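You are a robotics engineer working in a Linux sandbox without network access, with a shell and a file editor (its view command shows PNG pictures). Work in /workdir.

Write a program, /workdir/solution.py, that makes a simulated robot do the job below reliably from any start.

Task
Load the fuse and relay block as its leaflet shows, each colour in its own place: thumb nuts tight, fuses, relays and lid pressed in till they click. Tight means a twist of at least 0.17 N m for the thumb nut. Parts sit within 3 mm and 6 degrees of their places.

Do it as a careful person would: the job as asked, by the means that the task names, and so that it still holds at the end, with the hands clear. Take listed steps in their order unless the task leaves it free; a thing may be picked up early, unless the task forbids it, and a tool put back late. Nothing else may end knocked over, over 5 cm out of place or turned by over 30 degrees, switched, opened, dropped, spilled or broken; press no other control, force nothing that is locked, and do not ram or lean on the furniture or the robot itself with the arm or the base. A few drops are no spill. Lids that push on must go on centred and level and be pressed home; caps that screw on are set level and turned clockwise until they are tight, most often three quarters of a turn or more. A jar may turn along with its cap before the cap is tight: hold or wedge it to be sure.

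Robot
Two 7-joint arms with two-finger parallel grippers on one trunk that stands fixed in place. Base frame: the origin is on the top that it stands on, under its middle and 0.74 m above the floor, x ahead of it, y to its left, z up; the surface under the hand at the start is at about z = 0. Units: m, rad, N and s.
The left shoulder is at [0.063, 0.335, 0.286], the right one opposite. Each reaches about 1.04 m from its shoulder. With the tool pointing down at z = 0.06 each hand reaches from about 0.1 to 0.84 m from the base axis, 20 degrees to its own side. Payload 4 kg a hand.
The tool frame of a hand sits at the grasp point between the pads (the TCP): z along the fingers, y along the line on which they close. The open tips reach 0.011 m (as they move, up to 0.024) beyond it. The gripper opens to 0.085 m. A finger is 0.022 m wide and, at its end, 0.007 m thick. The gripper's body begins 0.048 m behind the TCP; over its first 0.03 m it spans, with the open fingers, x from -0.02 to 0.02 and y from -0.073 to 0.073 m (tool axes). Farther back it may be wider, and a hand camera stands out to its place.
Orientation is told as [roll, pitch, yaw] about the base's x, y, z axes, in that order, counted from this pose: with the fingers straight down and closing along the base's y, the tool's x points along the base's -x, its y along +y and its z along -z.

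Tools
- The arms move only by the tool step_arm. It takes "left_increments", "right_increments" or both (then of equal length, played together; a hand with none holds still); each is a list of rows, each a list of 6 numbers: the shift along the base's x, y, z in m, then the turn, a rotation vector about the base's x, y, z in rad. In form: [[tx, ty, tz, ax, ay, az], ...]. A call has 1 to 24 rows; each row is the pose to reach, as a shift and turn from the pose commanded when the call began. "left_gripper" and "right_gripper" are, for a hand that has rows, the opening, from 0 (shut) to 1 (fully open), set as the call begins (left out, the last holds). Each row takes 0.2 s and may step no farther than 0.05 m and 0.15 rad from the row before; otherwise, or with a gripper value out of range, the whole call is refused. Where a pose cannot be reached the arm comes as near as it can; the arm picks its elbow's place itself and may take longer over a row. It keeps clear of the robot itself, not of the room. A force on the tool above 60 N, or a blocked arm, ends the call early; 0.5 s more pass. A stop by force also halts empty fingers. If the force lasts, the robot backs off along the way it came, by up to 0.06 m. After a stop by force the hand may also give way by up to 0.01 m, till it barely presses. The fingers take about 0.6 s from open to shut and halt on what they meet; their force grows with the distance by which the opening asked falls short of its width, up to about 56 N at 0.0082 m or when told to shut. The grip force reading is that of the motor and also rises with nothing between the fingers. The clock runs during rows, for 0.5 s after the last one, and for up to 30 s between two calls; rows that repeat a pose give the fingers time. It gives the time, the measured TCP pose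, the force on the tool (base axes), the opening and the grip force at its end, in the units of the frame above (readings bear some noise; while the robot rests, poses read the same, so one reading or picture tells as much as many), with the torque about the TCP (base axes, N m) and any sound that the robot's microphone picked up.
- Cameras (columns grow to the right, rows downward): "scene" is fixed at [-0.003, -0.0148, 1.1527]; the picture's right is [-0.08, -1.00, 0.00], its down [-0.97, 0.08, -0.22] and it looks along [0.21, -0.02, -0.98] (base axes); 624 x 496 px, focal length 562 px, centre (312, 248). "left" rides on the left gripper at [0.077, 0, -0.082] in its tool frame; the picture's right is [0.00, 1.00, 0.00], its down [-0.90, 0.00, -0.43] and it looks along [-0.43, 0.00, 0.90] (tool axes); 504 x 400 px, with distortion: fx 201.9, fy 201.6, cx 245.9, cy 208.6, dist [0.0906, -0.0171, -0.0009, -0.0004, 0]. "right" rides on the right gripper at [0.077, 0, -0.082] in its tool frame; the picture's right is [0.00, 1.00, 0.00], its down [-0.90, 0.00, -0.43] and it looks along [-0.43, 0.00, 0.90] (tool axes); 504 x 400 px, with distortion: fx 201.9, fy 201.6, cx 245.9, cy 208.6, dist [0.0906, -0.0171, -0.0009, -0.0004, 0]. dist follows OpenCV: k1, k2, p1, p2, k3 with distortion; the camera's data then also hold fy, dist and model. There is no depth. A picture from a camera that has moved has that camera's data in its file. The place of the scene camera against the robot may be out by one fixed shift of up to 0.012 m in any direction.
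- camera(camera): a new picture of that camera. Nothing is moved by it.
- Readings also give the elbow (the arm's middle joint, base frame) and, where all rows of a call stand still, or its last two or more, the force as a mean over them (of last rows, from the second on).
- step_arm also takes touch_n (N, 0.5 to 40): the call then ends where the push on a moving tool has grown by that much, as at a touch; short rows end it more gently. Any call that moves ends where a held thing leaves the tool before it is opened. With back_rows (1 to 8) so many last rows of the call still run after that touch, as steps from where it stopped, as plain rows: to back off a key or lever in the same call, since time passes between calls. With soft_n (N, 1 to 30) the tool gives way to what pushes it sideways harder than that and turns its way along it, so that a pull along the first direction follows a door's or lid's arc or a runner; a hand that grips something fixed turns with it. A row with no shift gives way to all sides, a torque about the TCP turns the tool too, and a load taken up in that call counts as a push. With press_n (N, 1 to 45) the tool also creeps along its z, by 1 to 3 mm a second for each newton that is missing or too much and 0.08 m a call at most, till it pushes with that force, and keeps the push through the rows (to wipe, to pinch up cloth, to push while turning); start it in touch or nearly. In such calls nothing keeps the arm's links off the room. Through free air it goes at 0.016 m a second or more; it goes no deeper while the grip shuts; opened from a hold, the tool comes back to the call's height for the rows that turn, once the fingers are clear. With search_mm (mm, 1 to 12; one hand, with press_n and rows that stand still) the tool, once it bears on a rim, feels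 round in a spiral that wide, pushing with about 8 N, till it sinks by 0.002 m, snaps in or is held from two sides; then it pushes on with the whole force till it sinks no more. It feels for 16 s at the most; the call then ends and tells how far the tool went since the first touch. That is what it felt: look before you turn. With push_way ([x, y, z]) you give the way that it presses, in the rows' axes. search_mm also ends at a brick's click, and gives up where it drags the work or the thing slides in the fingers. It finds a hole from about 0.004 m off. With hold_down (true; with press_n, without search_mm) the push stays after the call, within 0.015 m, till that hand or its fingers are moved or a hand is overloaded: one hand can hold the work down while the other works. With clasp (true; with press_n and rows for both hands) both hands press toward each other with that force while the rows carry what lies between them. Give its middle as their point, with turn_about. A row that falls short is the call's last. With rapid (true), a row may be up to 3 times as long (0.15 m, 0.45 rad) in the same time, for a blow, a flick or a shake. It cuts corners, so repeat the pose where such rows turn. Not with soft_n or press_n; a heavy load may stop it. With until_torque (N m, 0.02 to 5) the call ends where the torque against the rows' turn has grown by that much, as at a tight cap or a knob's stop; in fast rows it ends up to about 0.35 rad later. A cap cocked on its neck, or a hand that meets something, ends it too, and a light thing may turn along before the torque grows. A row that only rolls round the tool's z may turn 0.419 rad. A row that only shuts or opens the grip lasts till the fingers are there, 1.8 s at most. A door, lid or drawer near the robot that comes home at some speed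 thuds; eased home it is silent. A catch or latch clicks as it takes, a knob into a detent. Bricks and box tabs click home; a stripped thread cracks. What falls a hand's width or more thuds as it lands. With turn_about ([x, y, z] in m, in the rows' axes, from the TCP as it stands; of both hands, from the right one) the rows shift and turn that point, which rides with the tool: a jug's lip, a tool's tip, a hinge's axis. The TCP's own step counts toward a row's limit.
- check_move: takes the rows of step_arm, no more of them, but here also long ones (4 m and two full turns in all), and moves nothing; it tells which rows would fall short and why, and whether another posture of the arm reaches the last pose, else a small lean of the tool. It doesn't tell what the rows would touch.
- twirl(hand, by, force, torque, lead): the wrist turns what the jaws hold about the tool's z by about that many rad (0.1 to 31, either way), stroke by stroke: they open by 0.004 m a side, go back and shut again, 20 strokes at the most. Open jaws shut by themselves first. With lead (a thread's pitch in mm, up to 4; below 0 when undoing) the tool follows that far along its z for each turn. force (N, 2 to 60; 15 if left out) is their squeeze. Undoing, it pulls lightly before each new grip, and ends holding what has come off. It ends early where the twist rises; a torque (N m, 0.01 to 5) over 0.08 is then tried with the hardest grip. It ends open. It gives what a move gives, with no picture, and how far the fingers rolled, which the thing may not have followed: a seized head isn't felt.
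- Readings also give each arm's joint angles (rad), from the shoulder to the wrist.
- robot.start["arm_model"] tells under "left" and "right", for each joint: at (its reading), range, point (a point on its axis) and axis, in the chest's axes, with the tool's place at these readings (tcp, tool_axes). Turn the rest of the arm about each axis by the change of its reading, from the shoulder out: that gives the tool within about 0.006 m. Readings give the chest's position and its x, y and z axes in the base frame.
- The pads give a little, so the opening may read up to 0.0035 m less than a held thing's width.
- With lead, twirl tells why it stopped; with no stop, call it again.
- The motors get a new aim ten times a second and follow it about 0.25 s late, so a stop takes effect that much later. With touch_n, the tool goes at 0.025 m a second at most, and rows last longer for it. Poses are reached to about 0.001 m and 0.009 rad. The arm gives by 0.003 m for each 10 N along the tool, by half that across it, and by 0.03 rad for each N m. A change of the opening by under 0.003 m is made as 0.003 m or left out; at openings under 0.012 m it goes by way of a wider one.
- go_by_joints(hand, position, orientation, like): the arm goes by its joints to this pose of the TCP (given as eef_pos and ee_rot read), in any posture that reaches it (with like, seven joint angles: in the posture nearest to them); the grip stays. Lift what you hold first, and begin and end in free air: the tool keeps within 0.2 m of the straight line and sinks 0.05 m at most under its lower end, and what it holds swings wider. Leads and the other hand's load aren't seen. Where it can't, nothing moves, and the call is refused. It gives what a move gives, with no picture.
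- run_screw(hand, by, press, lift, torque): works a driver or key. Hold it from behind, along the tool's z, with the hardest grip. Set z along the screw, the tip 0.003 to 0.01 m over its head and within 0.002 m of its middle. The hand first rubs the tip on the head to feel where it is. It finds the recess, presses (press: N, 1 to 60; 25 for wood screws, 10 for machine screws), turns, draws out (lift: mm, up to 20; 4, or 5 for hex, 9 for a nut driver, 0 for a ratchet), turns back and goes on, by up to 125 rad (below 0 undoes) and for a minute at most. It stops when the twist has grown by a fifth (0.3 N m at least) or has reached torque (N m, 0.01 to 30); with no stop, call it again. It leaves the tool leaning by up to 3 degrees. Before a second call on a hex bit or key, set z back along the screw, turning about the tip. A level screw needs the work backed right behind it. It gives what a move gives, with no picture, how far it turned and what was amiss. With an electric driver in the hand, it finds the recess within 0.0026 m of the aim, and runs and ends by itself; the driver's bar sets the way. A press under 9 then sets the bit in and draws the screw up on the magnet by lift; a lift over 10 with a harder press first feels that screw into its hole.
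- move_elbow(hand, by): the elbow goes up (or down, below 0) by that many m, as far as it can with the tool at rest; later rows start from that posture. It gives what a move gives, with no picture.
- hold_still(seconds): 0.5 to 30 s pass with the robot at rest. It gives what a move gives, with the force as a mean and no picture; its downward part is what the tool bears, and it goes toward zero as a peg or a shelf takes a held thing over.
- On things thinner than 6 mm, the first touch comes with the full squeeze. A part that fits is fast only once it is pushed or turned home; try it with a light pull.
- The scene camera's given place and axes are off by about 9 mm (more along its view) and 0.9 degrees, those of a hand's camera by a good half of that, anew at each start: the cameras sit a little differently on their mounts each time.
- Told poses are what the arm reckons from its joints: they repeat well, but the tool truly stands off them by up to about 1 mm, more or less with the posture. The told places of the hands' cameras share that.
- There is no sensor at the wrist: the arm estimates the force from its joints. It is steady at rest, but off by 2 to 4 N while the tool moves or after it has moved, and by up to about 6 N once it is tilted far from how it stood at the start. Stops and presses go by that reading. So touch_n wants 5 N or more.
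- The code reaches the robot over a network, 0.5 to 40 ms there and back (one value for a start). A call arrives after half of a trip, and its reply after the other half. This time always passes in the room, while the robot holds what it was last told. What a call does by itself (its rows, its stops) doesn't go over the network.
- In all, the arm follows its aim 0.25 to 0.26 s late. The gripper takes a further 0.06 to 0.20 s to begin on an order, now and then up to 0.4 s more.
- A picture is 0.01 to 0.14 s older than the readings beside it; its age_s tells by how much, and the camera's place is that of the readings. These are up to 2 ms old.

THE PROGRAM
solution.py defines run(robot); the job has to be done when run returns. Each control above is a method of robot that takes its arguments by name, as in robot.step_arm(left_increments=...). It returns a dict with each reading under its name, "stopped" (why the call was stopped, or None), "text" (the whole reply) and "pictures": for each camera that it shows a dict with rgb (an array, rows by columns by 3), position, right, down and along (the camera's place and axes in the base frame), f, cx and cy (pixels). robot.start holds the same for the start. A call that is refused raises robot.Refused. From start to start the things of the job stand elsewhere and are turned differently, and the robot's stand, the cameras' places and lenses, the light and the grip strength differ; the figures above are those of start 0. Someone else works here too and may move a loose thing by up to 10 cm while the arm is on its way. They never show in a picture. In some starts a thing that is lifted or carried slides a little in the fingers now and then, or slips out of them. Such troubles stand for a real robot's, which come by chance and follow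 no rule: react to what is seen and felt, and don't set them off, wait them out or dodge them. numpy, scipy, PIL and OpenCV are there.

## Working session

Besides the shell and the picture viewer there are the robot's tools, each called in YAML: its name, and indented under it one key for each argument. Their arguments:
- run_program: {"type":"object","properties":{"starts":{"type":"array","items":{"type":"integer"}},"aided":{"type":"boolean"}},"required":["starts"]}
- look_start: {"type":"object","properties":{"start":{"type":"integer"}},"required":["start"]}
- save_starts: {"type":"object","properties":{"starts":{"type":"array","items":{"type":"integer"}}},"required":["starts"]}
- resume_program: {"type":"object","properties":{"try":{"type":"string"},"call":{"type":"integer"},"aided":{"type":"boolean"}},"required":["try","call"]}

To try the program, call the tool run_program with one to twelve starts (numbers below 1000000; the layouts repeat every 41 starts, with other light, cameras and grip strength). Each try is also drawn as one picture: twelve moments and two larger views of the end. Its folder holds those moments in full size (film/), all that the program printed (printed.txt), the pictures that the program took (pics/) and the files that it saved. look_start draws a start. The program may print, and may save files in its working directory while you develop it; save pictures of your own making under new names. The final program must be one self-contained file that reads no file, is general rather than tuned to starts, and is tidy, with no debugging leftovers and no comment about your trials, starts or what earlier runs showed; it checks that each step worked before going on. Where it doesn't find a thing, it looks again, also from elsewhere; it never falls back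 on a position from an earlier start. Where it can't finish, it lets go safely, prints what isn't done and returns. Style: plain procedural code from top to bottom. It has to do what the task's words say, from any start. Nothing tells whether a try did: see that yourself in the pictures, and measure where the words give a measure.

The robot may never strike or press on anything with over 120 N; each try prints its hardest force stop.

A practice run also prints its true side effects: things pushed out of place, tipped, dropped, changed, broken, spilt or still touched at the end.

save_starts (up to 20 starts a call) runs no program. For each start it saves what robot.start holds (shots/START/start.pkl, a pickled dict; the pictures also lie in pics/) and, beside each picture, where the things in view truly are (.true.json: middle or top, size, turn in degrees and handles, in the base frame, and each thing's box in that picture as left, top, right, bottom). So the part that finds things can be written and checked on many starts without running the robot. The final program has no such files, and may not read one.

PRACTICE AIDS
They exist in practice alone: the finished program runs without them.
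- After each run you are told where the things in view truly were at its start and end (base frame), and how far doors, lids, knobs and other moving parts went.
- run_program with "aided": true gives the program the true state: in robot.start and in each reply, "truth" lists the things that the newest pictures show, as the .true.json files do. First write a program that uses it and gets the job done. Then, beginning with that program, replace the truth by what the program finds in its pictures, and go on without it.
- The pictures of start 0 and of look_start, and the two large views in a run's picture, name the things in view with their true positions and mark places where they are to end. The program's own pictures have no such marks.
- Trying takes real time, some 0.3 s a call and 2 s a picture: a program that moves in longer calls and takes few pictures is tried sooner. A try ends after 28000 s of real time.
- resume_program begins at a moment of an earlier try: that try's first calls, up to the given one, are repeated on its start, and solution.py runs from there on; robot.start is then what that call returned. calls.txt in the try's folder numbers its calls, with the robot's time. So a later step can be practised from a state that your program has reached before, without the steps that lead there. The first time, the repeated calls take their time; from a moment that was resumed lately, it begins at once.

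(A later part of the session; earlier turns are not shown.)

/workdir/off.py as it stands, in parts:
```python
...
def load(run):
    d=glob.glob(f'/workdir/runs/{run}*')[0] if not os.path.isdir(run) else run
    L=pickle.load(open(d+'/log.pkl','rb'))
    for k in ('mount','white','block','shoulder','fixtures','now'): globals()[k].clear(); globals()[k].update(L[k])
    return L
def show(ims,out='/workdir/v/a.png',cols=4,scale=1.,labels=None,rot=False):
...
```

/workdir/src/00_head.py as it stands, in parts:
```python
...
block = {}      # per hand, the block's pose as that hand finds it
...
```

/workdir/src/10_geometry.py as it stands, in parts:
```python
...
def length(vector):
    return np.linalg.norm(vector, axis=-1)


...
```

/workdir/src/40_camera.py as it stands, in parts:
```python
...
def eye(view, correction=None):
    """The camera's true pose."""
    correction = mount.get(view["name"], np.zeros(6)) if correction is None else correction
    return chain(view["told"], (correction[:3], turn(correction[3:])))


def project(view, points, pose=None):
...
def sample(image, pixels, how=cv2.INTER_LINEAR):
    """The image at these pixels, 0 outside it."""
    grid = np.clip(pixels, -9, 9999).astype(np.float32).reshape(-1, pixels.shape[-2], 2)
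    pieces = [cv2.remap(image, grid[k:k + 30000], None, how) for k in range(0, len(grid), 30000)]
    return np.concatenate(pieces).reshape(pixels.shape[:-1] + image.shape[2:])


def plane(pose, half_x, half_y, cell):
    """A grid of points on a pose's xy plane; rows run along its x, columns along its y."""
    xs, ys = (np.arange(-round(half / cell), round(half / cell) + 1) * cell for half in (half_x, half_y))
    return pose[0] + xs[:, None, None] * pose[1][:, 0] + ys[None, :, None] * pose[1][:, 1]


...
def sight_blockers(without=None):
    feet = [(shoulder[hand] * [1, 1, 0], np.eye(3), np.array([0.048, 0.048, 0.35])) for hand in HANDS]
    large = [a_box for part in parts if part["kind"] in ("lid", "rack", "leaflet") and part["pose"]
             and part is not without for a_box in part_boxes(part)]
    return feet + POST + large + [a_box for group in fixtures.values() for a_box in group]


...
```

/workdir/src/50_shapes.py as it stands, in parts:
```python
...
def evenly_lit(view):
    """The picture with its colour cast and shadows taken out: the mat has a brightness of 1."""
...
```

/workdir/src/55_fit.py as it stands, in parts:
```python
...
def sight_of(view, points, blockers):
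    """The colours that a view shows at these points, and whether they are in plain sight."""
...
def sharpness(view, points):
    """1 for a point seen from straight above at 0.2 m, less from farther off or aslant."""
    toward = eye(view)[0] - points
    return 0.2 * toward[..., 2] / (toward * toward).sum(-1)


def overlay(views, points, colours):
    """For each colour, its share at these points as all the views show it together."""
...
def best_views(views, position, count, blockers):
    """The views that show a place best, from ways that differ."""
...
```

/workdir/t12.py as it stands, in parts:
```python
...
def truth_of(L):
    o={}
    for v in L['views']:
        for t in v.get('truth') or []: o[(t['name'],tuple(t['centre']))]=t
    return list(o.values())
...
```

```bash
cd /workdir && cat src/45_block.py src/50_shapes.py
```

```text
# ---------------------------------------------------------------- the block, and calibration on it

def flat_pose(x, y, yaw):
    return np.array([x, y, 0.0]), about_z(yaw)


def deck_drawing(cell, yaw):
    """The block from above, light with dark pockets, and the mask of its deck."""
    points = plane(flat_pose(0, 0, -yaw), 0.142, 0.142, cell / 2)
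    x, y = points[..., 0], points[..., 1]
    drawing = np.ones(x.shape, np.float32)
    for px, py, half_x, half_y in POCKETS + [(*np.mean(STUDS, 0), 0.0125, 0.038)]:
        drawing[(abs(x - px) < half_x) & (abs(y - py) < half_y)] = 0
    deck = (abs(x) < DECK_HALF[0]) & (abs(y) < DECK_HALF[1])
    return cv2.blur(drawing, (3, 3))[::2, ::2], deck[::2, ::2].astype(np.float32)


def match_deck(view, pose, reach, cell, yaws):
    """Where the deck fits best within reach of the pose: (fit, position, yaw from the pose's)."""
    points = plane(shifted(pose, POCKET_RIM_Z * Z), reach[0] + 0.142, reach[1] + 0.142, cell)
    pixels = project(view, points)
    seen = sample(unhidden(view).astype(np.float32), pixels)
    light = sample(view["rgb"].min(2).astype(np.float32), pixels)
    light = (light - cv2.blur(light * seen, (25, 25)) / (cv2.blur(seen, (25, 25)) + 1e-3)) * seen
    best = (0, pose[0], 0)
    for yaw in yaws:
        drawing, deck = deck_drawing(cell, yaw)
        drawing = (drawing - cv2.blur(drawing * deck, (25, 25)) / (cv2.blur(deck, (25, 25)) + 1e-3)) * deck
        energy = cv2.matchTemplate(light * light, deck, cv2.TM_CCORR) + 50 * deck.sum()
        fit = cv2.matchTemplate(light, drawing, cv2.TM_CCORR) / np.sqrt(energy * (drawing ** 2).sum())
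        row, column = np.unravel_index(fit.argmax(), fit.shape)
        if fit.max() > best[0]:
            best = (fit.max(), points[row + len(deck) // 2, column + len(deck) // 2] * [1, 1, 0], yaw)
    return best


def find_block(views):
    found = [match_deck(view, flat_pose(0.35, 0, 0), (0.25, 0.45), 0.003, np.radians(np.arange(-180, 180, 6)))
             + (view["name"] in HANDS,) for view in views]
    fit, position, yaw, _ = max(found, key=lambda entry: entry[0] + 0.1 * entry[3])
    return (position, about_z(yaw)) if fit > 0.5 else None


def pocket_rims():
    """Points on the pockets' rims, and the ways that lead from them out onto the deck."""
    points, ways = [], []
    for x, y, half_x, half_y in POCKETS:
        for side in (-1, 1):
            for share in np.linspace(-0.7, 0.7, 2 if half_y < 0.01 else 5):
                points.append((x + side * half_x, y + share * half_y, POCKET_RIM_Z))
                ways.append(side * X)
            for share in np.linspace(-0.7, 0.7, 5):
                points.append((x + share * half_x, y + side * half_y, POCKET_RIM_Z))
                ways.append(side * Y)
    return np.array(points), np.array(ways)


def find_edges(view, image, points, ways, reach):
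    """Looks along each way for the steepest rise of the image near its point, which lies on a level edge.
    Gives the pixels found, the edges' normals and the image's values before and after the rise."""
    pixels = project(view, points)
    along = unit(project(view, points + 1e-4 * np.cross(ways, Z)) - pixels)
    normals = along[:, ::-1] * [1, -1]
    normals *= np.sign(((project(view, points + 1e-4 * ways) - pixels) * normals).sum(1))[:, None]
    steps = np.arange(-reach - 1.25, reach + 1.3, 0.25)
    values = sample(image, pixels[:, None] + steps[:, None] * normals[:, None], cv2.INTER_CUBIC)
    rise = values[:, 8:] - values[:, :-8]
    each, k = np.arange(len(points)), rise[:, 1:-1].argmax(1) + 1
    before, at, after = rise[each, k - 1], rise[each, k], rise[each, k + 1]
    fraction = np.clip((before - after) / np.minimum(2 * (before - 2 * at + after), -1e-6), -1, 1)
    found = pixels + (steps[k + 4] + fraction / 4)[:, None] * normals
    return found, normals, values[each, k], values[each, k + 8]


def rim_measures(view, pose, reach):
    """The pockets' rims as the view shows them: (points in the block's frame, pixels, normals)."""
    points, ways = pocket_rims()
    world, outward = place(pose, points), ways @ pose[1].T
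    pixels, normals, dark, light = find_edges(view, view["rgb"][..., 2].astype(np.float32), world, outward, reach)
    toward = unit(eye(view)[0] - world)
    free = sample(cv2.erode(unhidden(view), np.ones((9, 9)), borderValue=0), pixels, cv2.INTER_NEAREST)
    good = (dark < 0.75 * light) & (light - dark > 15) & (free > 0) & ((toward * outward).sum(1) < 0.75 * toward[:, 2])
    return points[good], pixels[good], normals[good]


def rim_misfit(view, measures, pose, camera=None):
    return ((project(view, place(pose, measures[0]), camera) - measures[1]) * measures[2]).sum(1)


def moved(pose, change):
    return pose[0] + change[..., :3], turn(change[..., 3:]) @ pose[1]


def measure_block(view, pose):
    """Locks on to the pockets in one view. Gives their measures, or None if they don't fit."""
    fit, position, yaw = match_deck(view, pose, (0.04, 0.04), 0.001, np.radians(np.arange(-4, 5, 2)))
    pose = position, about_z(yaw) @ pose[1]
    for reach in (4, 3, 2, 1.5):
        measures = rim_measures(view, pose, reach)
        if fit < 0.35 or len(measures[0]) < 60:
            return None
        result = least_squares(lambda change: rim_misfit(view, measures, moved(pose, change)), np.zeros(6),
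                               loss="soft_l1", f_scale=0.3, x_scale=1e-3)
        pose = moved(pose, result.x)
    return measures if np.median(np.abs(result.fun)) < 0.4 else None


def fit_mount(hand, sights, guess):
    """Finds the camera's mounting and the block's pose that explain all views of the pockets."""
    def misfit(x):
        return np.concatenate([rim_misfit(view, measures, flat_pose(*x[:3]), eye(view, x[3:]))
                               for view, measures in sights])

    start = np.r_[guess[0][:2], turn_of(guess[1])[2], np.zeros(6)]
    result = least_squares(misfit, start, loss="soft_l1", f_scale=0.3, x_scale=1e-3)
    block[hand], mount[hand] = flat_pose(*result.x[:3]), result.x[3:]
    bare = place(block[hand], np.array([(x, -0.008, DECK_Z) for x in np.linspace(-0.06, 0.06, 25)]))
    deck = np.median([np.median(sample(view["rgb"], project(view, bare)), 0) for view, _ in sights], 0)
    white[hand] = 150 / deck
    for view, _ in sights:
        view.pop("free", None)
    return np.median(np.abs(result.fun)) < 0.6


def set_block_boxes(pose):
    fixtures["block"] = [box(pose, (0, 0, 0), (0.081, 0.121, 0.037)), box(pose, (0, 0, 0), (*DECK_HALF, DECK_Z)),
                         box(pose, (0, 0, 0), (0.012, 0.141, 0.007)),
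                         box(pose, (*np.mean(STUDS, 0), 0), (0.0125, 0.038, PLINTH_Z))]


def calibrate(robot, hand, guess):
    """Looks at the block from ways as different as can be reached, and fits the camera to it."""
    circle = np.radians(np.arange(0, 360, 30))
    bearings, spins = combinations(circle, circle)
    poses = looking_at(guess[0] + DECK_Z * Z, 0.21, bearings, np.radians(60), spins)
    usable = (strain(hand, poses) < 1.2) & (clearance(hand, poses, hand_balls(FULL_OPENING), obstacles()) > 0.03)
    chosen = []
    while usable.any() and len(chosen) < 14:
        apart = sum(-1 / (0.1 + length(turn_of(poses[1] @ poses[1][k].T))) ** 2
                    - 0.1 / (0.1 + length(poses[1][:, 2] - poses[1][k, 2])) ** 2 for k in chosen)
        chosen.append(int(np.argmax(np.where(usable, apart - 0.3 * strain(hand, poses), -np.inf))))
        usable[chosen[-1]] = False
    twists, sights = arm_terms(hand, poses)[:, 5], []
    way = -np.sign(arm_terms(hand, tool_pose(hand))[5]) or 1
    for k in sorted(chosen[:8], key=lambda k: way * twists[k]) + chosen[8:]:
        if travel(robot, hand, pick_out(poses, k), FULL_OPENING):
            view = snap(robot, hand)
            measures = measure_block(view, guess)
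            sights += [(view, measures)] if measures else []
        if len(sights) >= 8 and fit_mount(hand, sights, guess):
            return [view for view, _ in sights]
    return []
# ---------------------------------------------------------------- shapes and colours

def mesh(pieces):
    """Upright prisms as corners, edges, and the signs with which the edges run round the faces."""
    points, edges, faces = [], [], []
    for middle, half, sides in pieces:
        k = np.arange(sides)
        angles = (k + 0.5) * 2 * np.pi / sides
        ring = np.stack([np.cos(angles), np.sin(angles), 0 * k], 1) / (np.cos(np.pi / 4) if sides == 4 else 0.99)
        low, high = len(points) + k, len(points) + sides + k
        edges += [*zip(low, np.roll(low, -1)), *zip(high, np.roll(high, -1)), *zip(low, high)]
        points += [*((ring - Z) * half + middle), *((ring + Z) * half + middle)]
        one = np.eye(sides)
        faces.append(np.block([[one, -one, np.roll(one, 1, 1) - one], [np.repeat(np.eye(3)[:2], sides, 1)]]))
    return np.array(points) / 1000, np.array(edges), block_diag(*faces)


def part_boxes(part):
    return [box(part["pose"], np.divide(middle, 1000), np.divide(half, 1000))
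            for layer in SHAPES[part["kind"]] for middle, half, _ in layer[1]]


@functools.cache
def meshes(kind):
    return [mesh(pieces) for _, pieces in SHAPES[kind]]


@functools.cache
def part_outline(kind):
    """Points along the edges of a kind of thing."""
    return np.concatenate([np.linspace(points[a], points[b], int(length(points[a] - points[b]) / 0.02) + 1, False)
                           for points, edges, _ in meshes(kind) for a, b in edges])


def resting(kind, x, y, rotation, support=0.0):
    """The poses in which a thing, so turned, lies on a level support."""
    lowest = (part_outline(kind) @ rotation[..., 2, :, None])[..., 0].min(-1)
    return np.stack(np.broadcast_arrays(x, y, support - lowest), -1), rotation


def ramp(value, none, full):
    return np.clip((value - none) / (full - none), 0, 1)


def tints(rgb):
    """Hue in degrees, saturation and brightness."""
    a, b = rgb[..., 0] - (rgb[..., 1] + rgb[..., 2]) / 2, (rgb[..., 1] - rgb[..., 2]) * 0.866
    light = (rgb[..., 0] + rgb[..., 1] + rgb[..., 2]) / 3
    return np.degrees(np.arctan2(b, a)), np.hypot(a, b) / (light + 0.05), light


def share_of(colour, rgb):
    """How far each pixel of an evenly lit picture has this colour, from 0 to 1."""
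    hue, saturation, light = tints(rgb)
    if colour in HUES:
        middle, spread, full = HUES[colour]
        off = np.abs((hue - middle + 180) % 360 - 180)
        return ramp(off, 2 * spread, spread) * ramp(saturation, 0.2 if colour == "green" else 0.1, full)
    greenness = (rgb[..., 1] - rgb[..., 2]) / (light + 0.05)
    if colour == "mat":
        return ramp(np.abs(hue - 128), 55, 35) * ramp(greenness, 0.03, 0.07) * ramp(saturation, 0.4, 0.28)
    if colour == "black":
        return ramp(light, 0.85, 0.5) * ramp(saturation * light, 0.16, 0.09)
    if colour == "smoke":
        return ramp(greenness, 0.09, 0.02) * ramp(saturation, 0.3, 0.2)
    if colour == "paper":
        return ramp(rgb[..., 0] / (rgb[..., 1] + 0.01), 0.9, 1.0) * ramp(saturation, 0.3, 0.2)
    if colour == "steel":
        return ramp(rgb[..., 0] / (rgb[..., 1] + 0.01), 0.87, 0.98) * ramp(saturation, 0.3, 0.15) * ramp(light, 0.5, 0.8)
    brass = ramp(np.abs(hue - 45), 40, 22) * ramp(saturation, 0.15, 0.5)
    return np.maximum(brass, ramp(light, 1.35, 1.7))


def evenly_lit(view):
    """The picture with its colour cast and shadows taken out: the mat has a brightness of 1."""
    if "even" not in view:
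        rgb = view["rgb"] * (white[view["name"]] / 117).astype(np.float32)
        small = cv2.resize(rgb, None, fx=0.25, fy=0.25, interpolation=cv2.INTER_AREA)
        mat = share_of("mat", small)
        light = ((cv2.GaussianBlur(small.mean(2) * mat, (0, 0), 7) + 0.0085)
                 / (cv2.GaussianBlur(mat, (0, 0), 7) + 0.01))
        view["even"] = rgb / cv2.resize(light, rgb.shape[1::-1])[..., None]
    return view["even"]
```

```bash
cd /workdir && cat src/55_fit.py t14.py t12.py off.py src/x_log.py src/x_e4.py
```

```text
# ---------------------------------------------------------------- finding things

def sight_of(view, points, blockers):
    """The colours that a view shows at these points, and whether they are in plain sight."""
    position, rotation = eye(view)
    pixels = project(view, points)
    plain = sample(unhidden(view), pixels, cv2.INTER_NEAREST) * ((points - position) @ rotation[:, 2] > 0.01)
    low = np.minimum(points.reshape(-1, 3).min(0), position)
    high = np.maximum(points.reshape(-1, 3).max(0), position)
    for a_box in blockers:
        span = np.abs(a_box[1]) @ a_box[2]
        if (a_box[0] + span > low).all() and (a_box[0] - span < high).all():
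            plain[plain > 0] = ~crosses(position, points[plain > 0], a_box)
    return sample(evenly_lit(view), pixels), plain.astype(np.float32)


def dark_of_block(view, points):
    """Where the block's black base, its pockets or its plinth lie in the line of sight."""
    origin = eye(view)[0]
    ends = origin + (points - origin) * (origin[2] / (origin[2] - points[..., 2:]))
    on_deck = place(invert(block[view["name"]]), origin + (ends - origin) * (1 - DECK_Z / origin[2]))
    x, y = on_deck[..., 0], on_deck[..., 1]
    light = (np.abs(x) < DECK_HALF[0] - 0.003) & (np.abs(y) < DECK_HALF[1] - 0.003)
    for px, py, half_x, half_y in POCKETS + [(*np.mean(STUDS, 0), 0.016, 0.042)]:
        light &= (np.abs(x - px) > half_x + 0.002) | (np.abs(y - py) > half_y + 0.002)
    return ~light & np.any([crosses(origin, ends, (*a_box[:2], a_box[2] + 0.002)) for a_box in fixtures["block"]], 0)


def sharpness(view, points):
    """1 for a point seen from straight above at 0.2 m, less from farther off or aslant."""
    toward = eye(view)[0] - points
    return 0.2 * toward[..., 2] / (toward * toward).sum(-1)


def overlay(views, points, colours):
    """For each colour, its share at these points as all the views show it together."""
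    sums, total = {colour: 0 for colour in colours}, 1e-3
    for view in views:
        rgb, plain = sight_of(view, points, sight_blockers())
        weight = plain * np.minimum(sharpness(view, points), 0.7).astype(np.float32) ** 3
        total = total + weight
        for colour in colours:
            share = share_of(colour, rgb)
            if colour == "black":
                share[share > 0] *= ~dark_of_block(view, points[share > 0])
            sums[colour] = sums[colour] + weight * share
    return {colour: sums[colour] / total for colour in colours}


def best_views(views, position, count, blockers):
    """The views that show a place best, from ways that differ."""
    scores = np.array([sight_of(view, position + corners(0.012) + 0.012 * Z, blockers)[1].mean() ** 2
                       * min(sharpness(view, position), 1.2) for view in views])
    ways, chosen = unit(np.array([eye(view)[0] for view in views]) - position), []
    while len(chosen) < count and scores.max() > 0.05:
        chosen.append(views[scores.argmax()])
        scores *= ramp(length(ways - ways[scores.argmax()]), 0, 0.7)
    return chosen


def scorer(part, views, screen, half, blockers):
    """Makes a function that tells, for poses of a thing, how much of the right colour less how much of
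    the wrong colour its outline holds, and the outline's area. Both are reckoned on a screen near it."""
    cell, sheets = half / 70, []
    points = plane(screen, half, half, cell)
    for view in views:
        rgb, plain = sight_of(view, points, blockers)
        shares = [share_of(layer[0] or part["colour"], rgb) for layer in SHAPES[part["kind"]]]
        maps = [(share - 0.5) * plain for share in shares]
        maps[1:] = [0.7 * layer * (1 - shares[0] * (layer < 0)) for layer in maps[1:]]
        if part["colour"] == "black" and part.get("state") != "held":
            maps[0] *= ~((maps[0] > 0) & dark_of_block(view, points))
        sums = [(np.cumsum(layer, 1) - layer / 2).astype(np.float32) for layer in maps]
        toward = (eye(view)[0] - screen[0]) @ screen[1]
        sheets.append((toward, sums, toward[2] / (toward @ toward)))
    along = (np.arange(8 if half < 0.1 else 24)[:, None] + 0.5) / (8 if half < 0.1 else 24)

    def score(poses):
        right = area = 0
        for layer, (corner_points, edges, faces) in enumerate(meshes(part["kind"])):
            local = place(chain(invert(screen), poses), corner_points)
            for origin, sums, weight in sheets:
                flat = origin[:2] + (local[..., :2] - origin[:2]) * origin[2] / (origin[2] - local[..., 2:])
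                flat = np.clip(flat[..., ::-1] / cell + 70, 0, 140).astype(np.float32)
                start, way = flat[:, edges[:, 0]], flat[:, edges[:, 1]] - flat[:, edges[:, 0]]
                pixels = (start[:, :, None] + along.astype(np.float32) * way[:, :, None]).reshape(len(flat), -1, 2)
                inside = (sample(sums[layer], pixels).reshape(len(flat), len(edges), -1).mean(2) * way[..., 1]) @ faces.T
                sizes = ((start[..., 0] + way[..., 0] / 2) * way[..., 1]) @ faces.T
                right = right + weight * (inside * np.sign(sizes)).sum(1)
                area = area + weight * np.abs(sizes).sum(1) * (0.35 if layer else 0.5)
        scale = cell ** 2 / sum(sheet[2] for sheet in sheets)
        return right * scale, area * scale

    return score


def improve(score, poses, spread, keep=(8, 4, 2, 1), bound=None):
    """Climbs from the best of the poses by ever smaller random changes. The spread is a matrix whose
    rows are the changes allowed, each a shift and a turn. Gives the best pose, its score and its fill."""
    def value(tried):
        return score(tried)[0] * (1 if bound is None else bound(tried))

    weights = np.log(8.5 / np.arange(1, 9))
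    for stage, count in enumerate(keep):
        poses = pick_out(poses, np.argsort(-value(poses))[:count])
        count = len(poses[0])
        for size in 0.78 ** np.arange(3 * stage, 3 * stage + (3 if count > 1 else 5)):
            changes = RANDOM.normal(size=(count, 16, len(spread))) @ spread * size
            changes = np.concatenate([changes, -changes], 1)
            tried = moved((np.repeat(poses[0], 32, 0), np.repeat(poses[1], 32, 0)), changes.reshape(-1, 6))
            best = np.argsort(-value(tried).reshape(count, 32))[:, :8]
            poses = moved(poses, weights @ changes[np.arange(count)[:, None], best] / weights.sum())
    right, area = score(poses)
    return pick_out(poses, 0), right[0], right[0] / max(area[0], 1e-9)


def fit_thing(part, views, position, reach=0.004):
    """The pose of a thing near a position: (pose, score, fill). It lies on the top in its usual way,
    unless some other pose fits clearly better."""
    kind = part["kind"]
    size = length(part_outline(kind)).max()
    blockers = sight_blockers(part) + [a_box for other in parts if other is not part and other["pose"]
                                       and length(other["pose"][0] - position) < 0.07 for a_box in part_boxes(other)[:1]]
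    views = best_views(views, position, 4, blockers)
    if not views:
        return None, 0, 0
    score = scorer(part, views, (position, np.eye(3)), 1.5 * size + 0.016 + reach, blockers)
    dx, dy, yaw = combinations([-reach, 0, reach], [-reach, 0, reach], np.arange(24) * np.pi / 12)
    spread = np.diag([0.002 + size / 50] * 3 + [0.003 / size + 0.02] * 3)
    lying = improve(score, resting(kind, position[0] + dx, position[1] + dy, about_z(yaw) @ USUAL.get(kind, np.eye(3))),
                    spread[[0, 1, 5]])
    if size > 0.1:
        return lying

    def above_top(poses):
        return ramp(place(poses, meshes(kind)[0][0])[..., 2].min(1), -0.02, -0.0005)

    tried = moved(lying[0], RANDOM.normal(size=(100, 6)) @ spread * 1.5)
    if lying[2] < 0.72:
        rotations = Rotation.random(900, RANDOM).as_matrix()
        tried = joined(tried, (position + RANDOM.normal(size=(900, 3)) * [0.003, 0.003, 0.006], rotations))
    free = improve(score, tried, spread, (12, 6, 3, 1) if lying[2] < 0.72 else (3, 2, 1, 1), above_top)
    LAST[:] = lying, free
    return free if free[1] > lying[1] + 0.07 * abs(lying[1]) else lying


LAST = []


def peaks(share, points, size, count):
    """The middles of the fullest patches of this size in a map."""
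    cells = int(size / length(points[0, 1] - points[0, 0])) | 1
    full, found = cv2.GaussianBlur(cv2.blur(share, (cells, cells)), (0, 0), cells / 6), []
    while len(found) < count and full.max() > 0.15:
        row, column = np.unravel_index(full.argmax(), full.shape)
        found.append(points[row, column])
        cv2.circle(full, (int(column), int(row)), int(1.3 * cells), 0, -1)
    return found


def search(wanted, views, middle, half, heights=(0.009, 0.02)):
    """Gives poses to those of the wanted things that the views show within a rectangle."""
    sorts = sorted({(part["kind"], part["colour"]) for part in wanted})
    maps, found = [], []
    for height in heights:
        points = plane((middle * [1, 1, 0] + height * Z, np.eye(3)), *half, 0.003)
        maps.append((points, overlay(views, points, {colour for _, colour in sorts})))
    for kind, colour in sorts:
        size = 0.8 * np.sort(np.ptp(meshes(kind)[0][0], axis=0))[1]
        count = sum(part["colour"] == colour for part in parts + wanted) // 2 + 2
        spots = []
        for points, shares in maps:
            share = shares[colour] * on_top(points)
            spots += [(cv2.blur(share, (5, 5))[(points == spot).all(2)][0], spot) for spot in peaks(share, points, size, count)]
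        taken = [part["pose"][0] for part in parts if part["pose"] and part["colour"] == colour]
        for _, spot in sorted(spots, key=lambda entry: -entry[0]):
            if all(length(spot - other) > 0.026 for other in taken):
                taken.append(spot)
                found.append((*fit_thing({"kind": kind, "colour": colour}, views, spot), kind, colour))
    for pose, _, fill, kind, colour in sorted(found, key=lambda entry: -entry[1]):
        part = next((p for p in wanted if (p["kind"], p["colour"], p["pose"]) == (kind, colour, None)), None)
        if part and fill > 0.35 and all(length(pose[0] - other["pose"][0]) > 0.017 for other in parts if other["pose"]):
            part.update(pose=pose, fill=fill)


def on_top(points):
    local = place(invert(block["left"]), points)
    return (np.abs(local[..., 0] - 0.025) < 0.39) & (np.abs(local[..., 1]) < 0.59)
exec(open('t12.py').read().split("if __name__")[0])
def draw(view,part,im,off=(0,0),s=1,col=(255,255,0)):
    for pts,edges,_ in meshes(part['kind']):
        px=(project(view,place(part['pose'],pts))-off+.5)*s-.5
        for a,b in edges: cv2.line(im,tuple((px[a]*16).astype(int)),tuple((px[b]*16).astype(int)),col,1,cv2.LINE_AA,4)
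def crop(view,part,s=3,r=28):
    c=np.round(project(view,part['pose'][0][None])[0]).astype(int)-r
    im=cv2.resize(np.pad(view['rgb'],((300,300),(300,300),(0,0)))[c[1]+300:c[1]+300+2*r,c[0]+300:c[0]+300+2*r],None,fx=s,fy=s,interpolation=cv2.INTER_CUBIC)
    o=im.copy(); draw(view,part,o,c,s,(255,255,255)); return cv2.addWeighted(im,.55,o,.45,0)
NM={'fuse':'maxi fuse','relay':'plug-in relay','lid':'fuse block lid'}
def report(part,Tr):
    if not part['pose']: return print(part['kind'],part['colour'],'NOT FOUND')
    c=[t for t in Tr if t['name']==NM.get(part['kind'],part['kind'])]; p,Rm=part['pose']
    t=min(c,key=lambda t:length(p-t['centre'])) if c else None
    ax={'relay':1,'fuse':1}.get(part['kind'],0)
    e=(p-t['centre'])*1e3 if t else p*1e3
    yaw=np.degrees(np.arctan2(Rm[1,ax],Rm[0,ax])); dy=(yaw-(t['yaw'] if t else 0)+45)%90-45
    return e,dy,np.degrees(np.arccos(Rm[2,2])),t['tilt'] if t else -1
def newparts():
    return [dict(kind=k,colour=c,pose=None) for k,c in [('fuse',c) for c in('green','blue','red','yellow')]*2+[('relay',c) for c in('black','purple','teal')]*2+[('thumb nut','red')]*2+[('main fuse','orange')]]
if __name__=='__main__':
  ims=[];lab=[]
  for run in sys.argv[1:]:
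    L=load(run); V=[v for v in L['views'] if v['tag'] in('survey','cal')]; Tr=truth_of(L); parts.clear(); del fixtures['leaflet']
    t=time.time(); B=block['left'][0]
    big=[dict(kind='leaflet',colour='paper',pose=None)]; parts+=big
    r=fit_thing(big[0],V,B+[.276,0,.132],.015); big[0].update(pose=r[0],fill=r[2])
    w=[dict(kind='rack',colour='wood',pose=None) for _ in(0,1)]; parts+=w; search(w,V,B+[.025,0,0],(.39,.59),(.018,))
    w=[dict(kind='lid',colour='smoke',pose=None)]; parts+=w; search(w,V,B+[.025,0,0],(.39,.59),(.05,)); print(time.time()-t)
    w=newparts(); parts+=w; search(w,V,B+[.025,0,0],(.39,.59)); print(run,time.time()-t)
    for p in parts:
        r=report(p,Tr)
        if r:
            print(f"{p['kind']:10s}{p['colour']:7s} fill {p['fill']:.2f}",r[0].round(1),'dyaw %.1f tilt %.0f/%d'%r[1:])
            if p['kind'] not in('lid','rack','leaflet'): ims.append(crop(best_views(V,p['pose'][0],1,sight_blockers())[0],p)); lab.append('%.2f'%p['fill'])
  show(ims,cols=9,labels=lab)
exec(open('off.py').read())
def truth_of(L):
    o={}
    for v in L['views']:
        for t in v.get('truth') or []: o[(t['name'],tuple(t['centre']))]=t
    return list(o.values())
if __name__=='__main__':
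  pts=[]
  for run in sorted(glob.glob('runs/014*')):
    L=load(run); V=[v for v in L['views'] if v['tag'] in('survey','cal')]; Tr=truth_of(L); print(run,len(Tr))
    for v in V:
        im=cv2.blur(v['rgb'].astype(np.float32),(2,2))*white[v['name']].astype(np.float32)
        P=np.array([t['centre'][:2]+[t['foot_top_z'][1]] for t in Tr if 'lid' not in t['name']])
        M=block['left'][0]+np.c_[np.random.uniform(-.33,-.1,30),np.random.uniform(-.55,.55,30),np.zeros(30)]
        for Q,m in((P,0),(M,1)):
            q=sight_quality((v['tool'][0][None],v['tool'][1][None]),Q)[0]>.25
            if q.any(): pts+=[np.r_[c,m] for c in sample(im,project(v,Q[q]))]
  A=np.array(pts); np.save('cols.npy',A)
  R,G,B=A[:,:3].T; a=R-(G+B)/2; b=(G-B)*.866; I=A[:,:3].mean(1)
  im=np.full((600,1500,3),128,np.uint8)
  for k in np.argsort(-A[:,3]):
    c=tuple(int(x) for x in np.clip(A[k,2::-1],0,255))
    cv2.circle(im,(int(300+a[k]*1.5),int(300-b[k]*1.5)),2,c,-1)
    h=np.degrees(np.arctan2(b[k],a[k]))%360; cv2.circle(im,(int(620+((h+30)%360)*2.4),int(590-280*np.hypot(a[k],b[k])/I[k])),2,c,-1)
  for h in range(0,331,30): cv2.putText(im,str(h),(int(620+(h+30)*2.4)-10,15),0,.4,(0,0,0)); cv2.line(im,(int(620+(h+30)*2.4),20),(int(620+(h+30)*2.4),30),(0,0,0))
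  for s in(.25,.5,1,1.5): cv2.putText(im,str(s),(600,int(590-280*s)),0,.4,(0,0,0))
  cv2.imwrite('v/a.png',im)
  m=A[:,3]==1; h=np.degrees(np.arctan2(b,a)); s=np.hypot(a,b)/I
  for n,x in(('h',h),('s',s),('I',I)): print(n,np.percentile(x[m],[2,5,10,50,90,95,98]))
import glob,pickle,sys,os,time,numpy as np,cv2
np.set_printoptions(precision=2,suppress=True,linewidth=170)
for f in sorted(glob.glob('/workdir/src/[0-8]*.py')): exec(compile(open(f).read(),f,'exec'),globals())
def load(run):
    d=glob.glob(f'/workdir/runs/{run}*')[0] if not os.path.isdir(run) else run
    L=pickle.load(open(d+'/log.pkl','rb'))
    for k in ('mount','white','block','shoulder','fixtures','now'): globals()[k].clear(); globals()[k].update(L[k])
    return L
def show(ims,out='/workdir/v/a.png',cols=4,scale=1.,labels=None,rot=False):
    o=[]
    for k,im in enumerate(ims):
        im=np.ascontiguousarray((im[::-1,::-1] if rot else im)[...,::-1]) if im.ndim==3 else cv2.cvtColor(np.clip(im,0,255).astype(np.uint8),cv2.COLOR_GRAY2BGR)
        if scale!=1: im=cv2.resize(im,None,fx=scale,fy=scale,interpolation=cv2.INTER_CUBIC if scale>1 else cv2.INTER_AREA)
        cv2.putText(im,str(labels[k] if labels else k),(3,12),0,0.42,(0,255,255),1); o.append(im)
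    h=max(i.shape[0] for i in o);w=max(i.shape[1] for i in o); cols=min(cols,len(o))
    M=np.zeros(((len(o)+cols-1)//cols*h,cols*w,3),np.uint8)
    for k,i in enumerate(o): M[k//cols*h:k//cols*h+i.shape[0],k%cols*w:k%cols*w+i.shape[1]]=i
    cv2.imwrite(out,M)
import pickle, time
LOG=[]; _out=open('trace.txt','w')
def T(*a):
    print('[%.0f]'%now.get('time',0),*[np.round(x,4) if isinstance(x,(np.ndarray,float)) else x for x in a],file=_out,flush=True)
_snap=snap
def snap(robot,name):
    r=robot.camera(camera=name); v=view_of(name,r['pictures'][name]); v['truth']=r.get('truth'); v['tag']=TAG[0]; v['time']=now['time']; v['q']=now.get(name+'_joint angles'); LOG.append(v); return v
TAG=['']
def dump(**extra):
    keep=('name','rgb','told','focal','centre','dist','tool','opening','tag','time','held','q','truth')
    pickle.dump(dict(views=[{k:v[k] for k in keep if k in v} for v in LOG],mount=mount,white=white,block=block,shoulder=shoulder,fixtures=fixtures,now={k:v for k,v in now.items() if k not in('pictures',)},**extra),open('log.pkl','wb'))
_acf=arm_can_follow
def arm_can_follow(robot,hand,path):
    rows = rows_for(tool_pose(hand), path)
    keep = np.unique(np.linspace(len(rows) - 1, 0, 24, endpoint=False).round().astype(int))
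    try: reply = robot.check_move(**{hand + "_increments": rows[keep].tolist()})
    except robot.Refused as e: T('refused',e); return False
    bad=any("fall short" in name for name in reply)
    if bad: T('short',hand,path[0][-1],arm_terms(hand,pick_out(path,-1)).round(2),reply['text'][:300])
    return not bad
def begin(robot):
    note(robot.start)
    for hand in HANDS:
        points=robot.start['arm_model'][hand]['point']
        shoulder[hand]=np.array([points[0][0],points[0][1],points[1][2]])+robot.start['chest position']
    vs=[view_of(n,p) for n,p in robot.start['pictures'].items()]
    for v in vs: v['tag']='start'; LOG.append(v)
    return vs

_note=note
def note(reply):
    for k in [k for k in now if k not in reply and k in ('sound','sounds','heard')]: del now[k]
    return _note(reply)
def restore(path):
    L=pickle.load(open(path,'rb'))
    for k in ('mount','white','block','shoulder','fixtures'): globals()[k].clear(); globals()[k].update(L[k])
    return L
def R(h,label=''):
    t=now['text']; i=[l for l in t.split('\n') if not any(l.startswith(p) for p in ('left_','right_','time','chest','left joints','right joints'))]
    T(label,'p',(np.array(now[h+'_eef_pos'])*1e3).round(1),'F',now[h+'_contact_force'],'M',now[h+'_wrist_torque'],'w',now[h+'_gripper_width'],now[h+'_finger_force'],'|',' '.join(i)[:400])

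_travel=travel
def travel(robot,hand,goal,*a,**k):
    ok=_travel(robot,hand,goal,*a,**k); T('  travel',hand,ok,np.round(now[hand+'_joint angles'],2)); return ok

_unwind=unwind
def unwind(robot,hand):
    q=np.round(now[hand+'_joint angles'],2); _unwind(robot,hand); T('  unwind',hand,q,np.round(now[hand+'_joint angles'],2))
def run(robot):
    vs=begin(robot)
    fixtures['unknown']=[box(flat_pose(0.75,0,0),(0,0,0),(0.25,0.8,0.15))]
    for h in HANDS: park(robot,h)
    TAG[0]='scene'; vs.append(snap(robot,'scene'))
    g=find_block(vs)
    set_block_boxes(g); del fixtures['unknown']
    sl=LEAFLET_SLOPE
    fixtures['leaflet']=[box(chain(g,(np.array([.2,0,0]),turn(-sl*Y))),(LEAFLET_LENGTH/2,0,-.05),(LEAFLET_LENGTH/2,.215,.05))]
    fixtures['wall']=[box(g,(0.57,0,0),(0.1,1,1))]
    for h in HANDS:
        TAG[0]='cal'; ok=calibrate(robot,h,g); T(h,len(ok),mount.get(h)*1e3,block[h][0],turn_of(block[h][1]),white[h])
        park(robot,h)
    TAG[0]='survey'; t=time.time(); V=survey(robot,g[0]+[0.03,0,0],(0.36,0.66),0.006); T(len(V),time.time()-t)
    TAG[0]='leaflet'
    p=looking_at(g[0]+[.225,-.137,.043],.17,np.pi,np.radians(62))
    for h in HANDS[::-1]:
        if strain(h,p)<2 and travel(robot,h,p): snap(robot,h); park(robot,h); break
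    dump()
```

```bash
cd /workdir && time python3 t14.py 014_start0 && python3 - <<'E'
exec(open('t12.py').read().split("if __name__")[0])
L=load('014_start0')
print(block, mount)
for t in truth_of(L): print(t)
E
```

```text
4.057254314422607
014_start0 19.403008460998535
leaflet   paper   fill 0.07 [ 547.6 -103.3  132.6] dyaw 1.0 tilt 60/-1
rack      wood    fill 0.99 [ 246.9 -391.7    9. ] dyaw 1.0 tilt 0/-1
rack      wood    fill 0.85 [ 396.5 -392.3    9. ] dyaw -0.1 tilt 0/-1
lid       smoke   fill 0.55 [437.8 311.6  36. ] dyaw -34.9 tilt 0/-1
fuse      green   fill 0.72 [-0.7 -2.3 -0.5] dyaw -0.1 tilt 90/90
fuse      blue    fill 0.56 [-169.8  125.3   13.7] dyaw -6.8 tilt 56/90
fuse      red     fill 0.82 [ 0.2 -1.9 -0.5] dyaw -0.5 tilt 90/90
fuse      yellow  fill 0.78 [ 0.7 -2.4 -0.5] dyaw -0.1 tilt 90/90
fuse      green   fill 0.61 [ 1.2 -2.1 -0.5] dyaw -0.9 tilt 90/90
fuse      blue    fill 0.67 [-0.4 -0.9 -0.5] dyaw -0.2 tilt 90/90
fuse      red     fill 0.75 [-0.2 -1.9 -0.5] dyaw 0.1 tilt 90/90
fuse      yellow  fill 0.63 [ 0.2 -1.  -0.1] dyaw -0.9 tilt 116/117
relay     black   fill 0.85 [ 89.1 124.9  13.4] dyaw -2.5 tilt 95/90
relay     purple  fill 0.63 [-0.5 -1.3  0. ] dyaw 0.7 tilt 90/90
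relay     teal    fill 0.67 [-0.7 -1.4  0.8] dyaw -0.1 tilt 86/90
relay     black   fill 0.48 [ 132.4 -145.7    0. ] dyaw 31.1 tilt 90/90
relay     purple  fill 0.73 [ 0.9 -0.8  0. ] dyaw -0.1 tilt 90/90
relay     teal    fill 0.51 [-0.3 -1.5  0. ] dyaw 1.2 tilt 90/90
thumb nut red     fill 0.67 [ 0.6 -1.6 -0.5] dyaw -24.0 tilt 0/0
thumb nut red     fill 0.62 [ 0.4 -1.4 -0.5] dyaw 30.3 tilt 0/0
main fuse orange NOT FOUND
{'left': (array([ 0.27, -0.09,  0.  ]), array([[ 1.,  0.,  0.],
       [-0.,  1.,  0.],
       [ 0.,  0.,  1.]])), 'right': (array([ 0.28, -0.09,  0.  ]), array([[ 1.  ,  0.01,  0.  ],
       [-0.01,  1.  ,  0.  ],
       [ 0.  ,  0.  ,  1.  ]]))} {'left': array([ 0.  , -0.  ,  0.  ,  0.01,  0.  ,  0.  ]), 'right': array([-0.  ,  0.01, -0.  ,  0.02, -0.01,  0.01])}
{'name': 'main fuse', 'centre': [0.191, 0.16, 0.007], 'size': [0.068, 0.019, 0.014], 'yaw': -92.0, 'tilt': 0, 'foot_top_z': [0.0, 0.014]}
{'name': 'maxi fuse', 'centre': [0.336, -0.247, 0.005], 'size': [0.009, 0.029, 0.034], 'yaw': -104.0, 'tilt': 90, 'foot_top_z': [0.0, 0.009]}
{'name': 'maxi fuse', 'centre': [0.381, -0.243, 0.005], 'size': [0.009, 0.029, 0.034], 'yaw': -26.0, 'tilt': 90, 'foot_top_z': [0.0, 0.009]}
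{'name': 'maxi fuse', 'centre': [0.287, -0.231, 0.012], 'size': [0.009, 0.029, 0.034], 'yaw': -17.0, 'tilt': 117, 'foot_top_z': [0.0, 0.023]}
{'name': 'maxi fuse', 'centre': [0.142, -0.028, 0.005], 'size': [0.009, 0.029, 0.034], 'yaw': 160.0, 'tilt': 90, 'foot_top_z': [0.0, 0.009]}
{'name': 'maxi fuse', 'centre': [0.301, -0.565, 0.005], 'size': [0.009, 0.029, 0.034], 'yaw': -152.0, 'tilt': 90, 'foot_top_z': [0.0, 0.009]}
{'name': 'maxi fuse', 'centre': [0.417, -0.147, 0.005], 'size': [0.009, 0.029, 0.034], 'yaw': 164.0, 'tilt': 90, 'foot_top_z': [0.0, 0.009]}
{'name': 'maxi fuse', 'centre': [0.432, -0.214, 0.005], 'size': [0.009, 0.029, 0.034], 'yaw': 139.0, 'tilt': 90, 'foot_top_z': [0.0, 0.009]}
{'name': 'plug-in relay', 'centre': [0.162, -0.214, 0.011], 'size': [0.028, 0.022, 0.038], 'yaw': -172.0, 'tilt': 90, 'foot_top_z': [0.0, 0.022]}
{'name': 'plug-in relay', 'centre': [0.215, -0.24, 0.011], 'size': [0.028, 0.022, 0.038], 'yaw': 1.0, 'tilt': 90, 'foot_top_z': [0.0, 0.022]}
{'name': 'plug-in relay', 'centre': [0.429, -0.084, 0.011], 'size': [0.028, 0.022, 0.038], 'yaw': -87.0, 'tilt': 90, 'foot_top_z': [0.0, 0.022]}
{'name': 'plug-in relay', 'centre': [0.144, -0.127, 0.011], 'size': [0.028, 0.022, 0.038], 'yaw': 146.0, 'tilt': 90, 'foot_top_z': [0.0, 0.022]}
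{'name': 'plug-in relay', 'centre': [0.212, -0.601, 0.011], 'size': [0.028, 0.022, 0.038], 'yaw': -110.0, 'tilt': 90, 'foot_top_z': [0.0, 0.022]}
{'name': 'plug-in relay', 'centre': [0.096, -0.218, 0.011], 'size': [0.028, 0.022, 0.038], 'yaw': -91.0, 'tilt': 90, 'foot_top_z': [0.0, 0.022]}
{'name': 'thumb nut', 'centre': [0.105, 0.031, 0.013], 'size': [0.025, 0.025, 0.025], 'yaw': 160.0, 'tilt': 0, 'foot_top_z': [0.0, 0.025]}
{'name': 'thumb nut', 'centre': [0.314, 0.055, 0.013], 'size': [0.025, 0.025, 0.025], 'yaw': -111.0, 'tilt': 0, 'foot_top_z': [0.0, 0.025]}
{'name': 'maxi fuse', 'centre': [0.053, -0.45, 0.005], 'size': [0.009, 0.029, 0.034], 'yaw': -35.0, 'tilt': 90, 'foot_top_z': [0.0, 0.009]}
real	0m20.086s
user	0m21.242s
sys	0m0.873s
```

View /workdir/v/a.png

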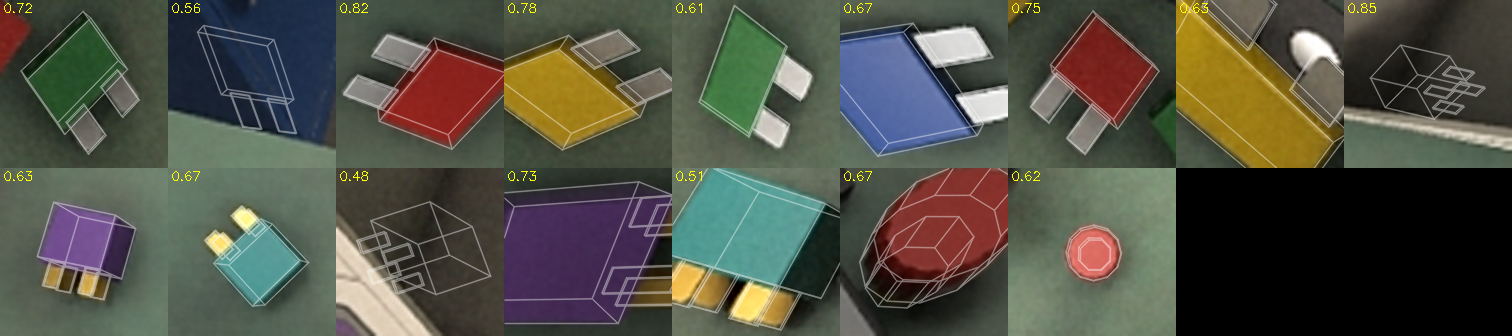

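```bash
cd /workdir && cat > t15.py <<'E'
exec(open('t12.py').read().split("if __name__")[0])
L=load(sys.argv[1]); V=[v for v in L['views'] if v['tag'] in('survey','cal')]; Tr=truth_of(L)
B=block['left'][0]
points=plane((B*[1,1,0]+[.025,0,.015],np.eye(3)),.42,.63,.002)
S=0;W=1e-6
for v in V:
    rgb,plain=sight_of(v,points,sight_blockers()); w=plain*np.minimum(sharpness(v,points),.7)**3
    S=S+rgb*w[...,None];W=W+w
im=np.clip(S/W[...,None]*117,0,255).astype(np.uint8)
o=overlay(V,points,['black','orange','brass'])
m=np.clip(np.dstack([o['orange'],o['brass'],o['black']])*255,0,255).astype(np.uint8)
show([im[::-1,::-1],m[::-1,::-1]],cols=2,scale=1.2)
E
python3 t15.py 014_start0; cat runs/013_start0/printed.txt | head; ls runs/013_start0; python3 -c "
import json,glob
for f in glob.glob('shots/0/pics/*.true.json'): print(f,[ (t['name'],t.get('centre')) for t in (json.load(open(f)) if isinstance(json.load(open(f)),list) else json.load(open(f)).get('things',[]))])"
```

```text
calls.txt
film
film.png
log.pkl
pics
printed.txt
solution.py
trace.txt
shots/0/pics/000_scene.true.json [('main fuse', [0.191, 0.16, 0.007]), ('maxi fuse', [0.336, -0.247, 0.005]), ('maxi fuse', [0.381, -0.243, 0.005]), ('maxi fuse', [0.287, -0.231, 0.012]), ('maxi fuse', [0.142, -0.028, 0.005]), ('maxi fuse', [0.301, -0.565, 0.005]), ('maxi fuse', [0.417, -0.147, 0.005]), ('maxi fuse', [0.432, -0.214, 0.005]), ('plug-in relay', [0.162, -0.214, 0.011]), ('plug-in relay', [0.215, -0.24, 0.011]), ('plug-in relay', [0.429, -0.084, 0.011]), ('plug-in relay', [0.144, -0.127, 0.011]), ('plug-in relay', [0.096, -0.218, 0.011]), ('thumb nut', [0.105, 0.031, 0.013]), ('thumb nut', [0.314, 0.055, 0.013]), ('fuse block lid', [0.435, 0.311, 0.036])]
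shots/0/pics/000_right.true.json [('main fuse', [0.191, 0.16, 0.007]), ('maxi fuse', [0.336, -0.247, 0.005]), ('maxi fuse', [0.381, -0.243, 0.005]), ('maxi fuse', [0.287, -0.231, 0.012]), ('maxi fuse', [0.142, -0.028, 0.005]), ('maxi fuse', [0.301, -0.565, 0.005]), ('maxi fuse', [0.417, -0.147, 0.005]), ('maxi fuse', [0.432, -0.214, 0.005]), ('plug-in relay', [0.162, -0.214, 0.011]), ('plug-in relay', [0.215, -0.24, 0.011]), ('plug-in relay', [0.429, -0.084, 0.011]), ('plug-in relay', [0.144, -0.127, 0.011]), ('plug-in relay', [0.096, -0.218, 0.011]), ('thumb nut', [0.105, 0.031, 0.013]), ('thumb nut', [0.314, 0.055, 0.013]), ('fuse block lid', [0.435, 0.311, 0.036])]
shots/0/pics/000_left.true.json [('main fuse', [0.191, 0.16, 0.007]), ('maxi fuse', [0.336, -0.247, 0.005]), ('maxi fuse', [0.381, -0.243, 0.005]), ('maxi fuse', [0.287, -0.231, 0.012]), ('maxi fuse', [0.142, -0.028, 0.005]), ('maxi fuse', [0.301, -0.565, 0.005]), ('maxi fuse', [0.417, -0.147, 0.005]), ('maxi fuse', [0.432, -0.214, 0.005]), ('plug-in relay', [0.162, -0.214, 0.011]), ('plug-in relay', [0.215, -0.24, 0.011]), ('plug-in relay', [0.429, -0.084, 0.011]), ('plug-in relay', [0.144, -0.127, 0.011]), ('plug-in relay', [0.096, -0.218, 0.011]), ('thumb nut', [0.105, 0.031, 0.013]), ('thumb nut', [0.314, 0.055, 0.013]), ('fuse block lid', [0.435, 0.311, 0.036])]
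```

View /workdir/v/a.png

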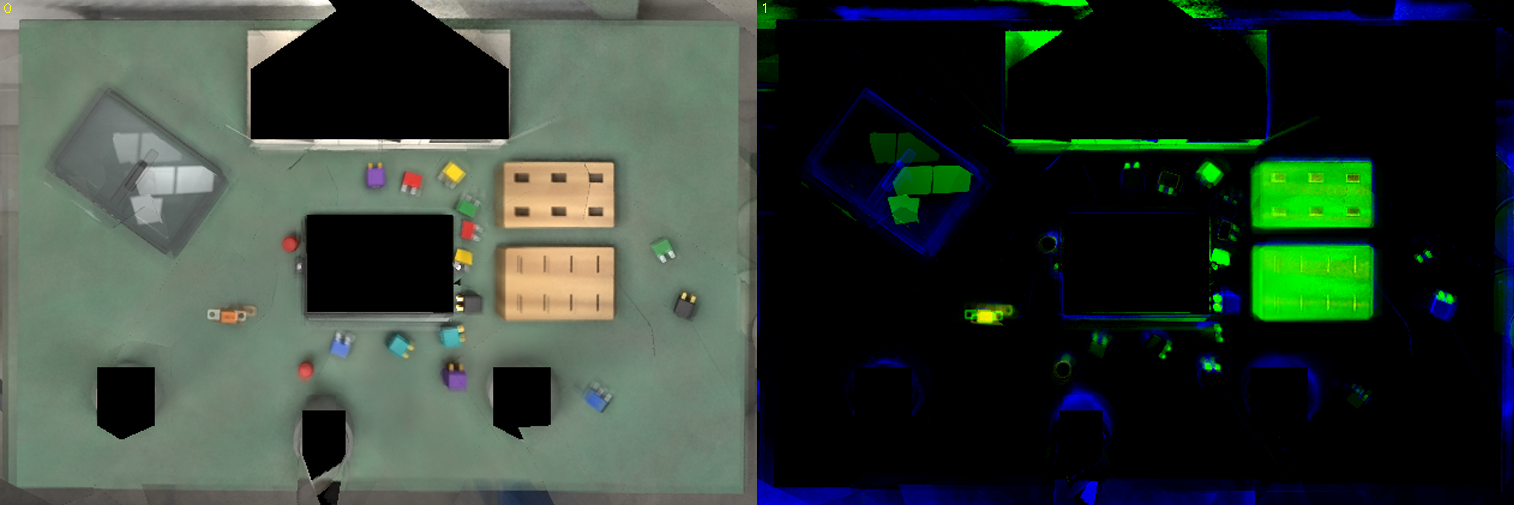

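```bash
cd /workdir && cat > t16.py <<'E'
exec(open('t14.py').read().split("if __name__")[0])
def zoom(view,p,r=.045,n=150):
    px=project(view,np.array([p]))[0]; k=r/length(eye(view)[0]-p)*202*1.1
    M=np.array([[n/2/k,0,n/2-px[0]*n/2/k],[0,n/2/k,n/2-px[1]*n/2/k]])
    return cv2.warpAffine(view['rgb'],M,(n,n),flags=cv2.INTER_CUBIC)
if __name__=='__main__':
  ims=[];lab=[]
  for run,name,idx in [('014_start0','main fuse',0),('014_start3','main fuse',0),('014_start7','main fuse',0)]:
    L=load(run); V=[v for v in L['views'] if v['tag'] in('survey','cal')]; Tr=truth_of(L)
    t=[t for t in Tr if t['name']==name]; print(t); p=np.array(t[idx]['centre'])
    for v in sorted(best_views(V,p,9,sight_blockers()),key=lambda v:v['time']): ims.append(zoom(v,p)); lab.append('%s %.0f'%(v['name'][0],v['time']))
    while len(ims)%9: ims.append(ims[-1]*0); lab.append('')
  L=load('014_start0'); V=[v for v in L['views'] if v['tag'] in('survey','cal')]
  for p in ([.212,-.601,.011],[.215,-.24,.011]):
    p=np.array(p)
    for v in best_views(V,p,4,sight_blockers()): ims.append(zoom(v,p)); lab.append(str(sample(evenly_lit(v),project(v,p[None]+.005*Z))[0]))
  show(ims,cols=9,labels=lab)
E
python3 t16.py
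```

```text
Traceback (most recent call last):
  File "/workdir/t16.py", line 1, in <module>
    exec(open('t14.py').read().split("if __name__")[0])
    ~~~~^^^^^^^^^^^^^^^^^^^^^^^^^^^^^^^^^^^^^^^^^^^^^^^
  File "<string>", line 1
    exec(open('t12.py').read().split("
                                     ^
SyntaxError: unterminated string literal (detected at line 1)
```

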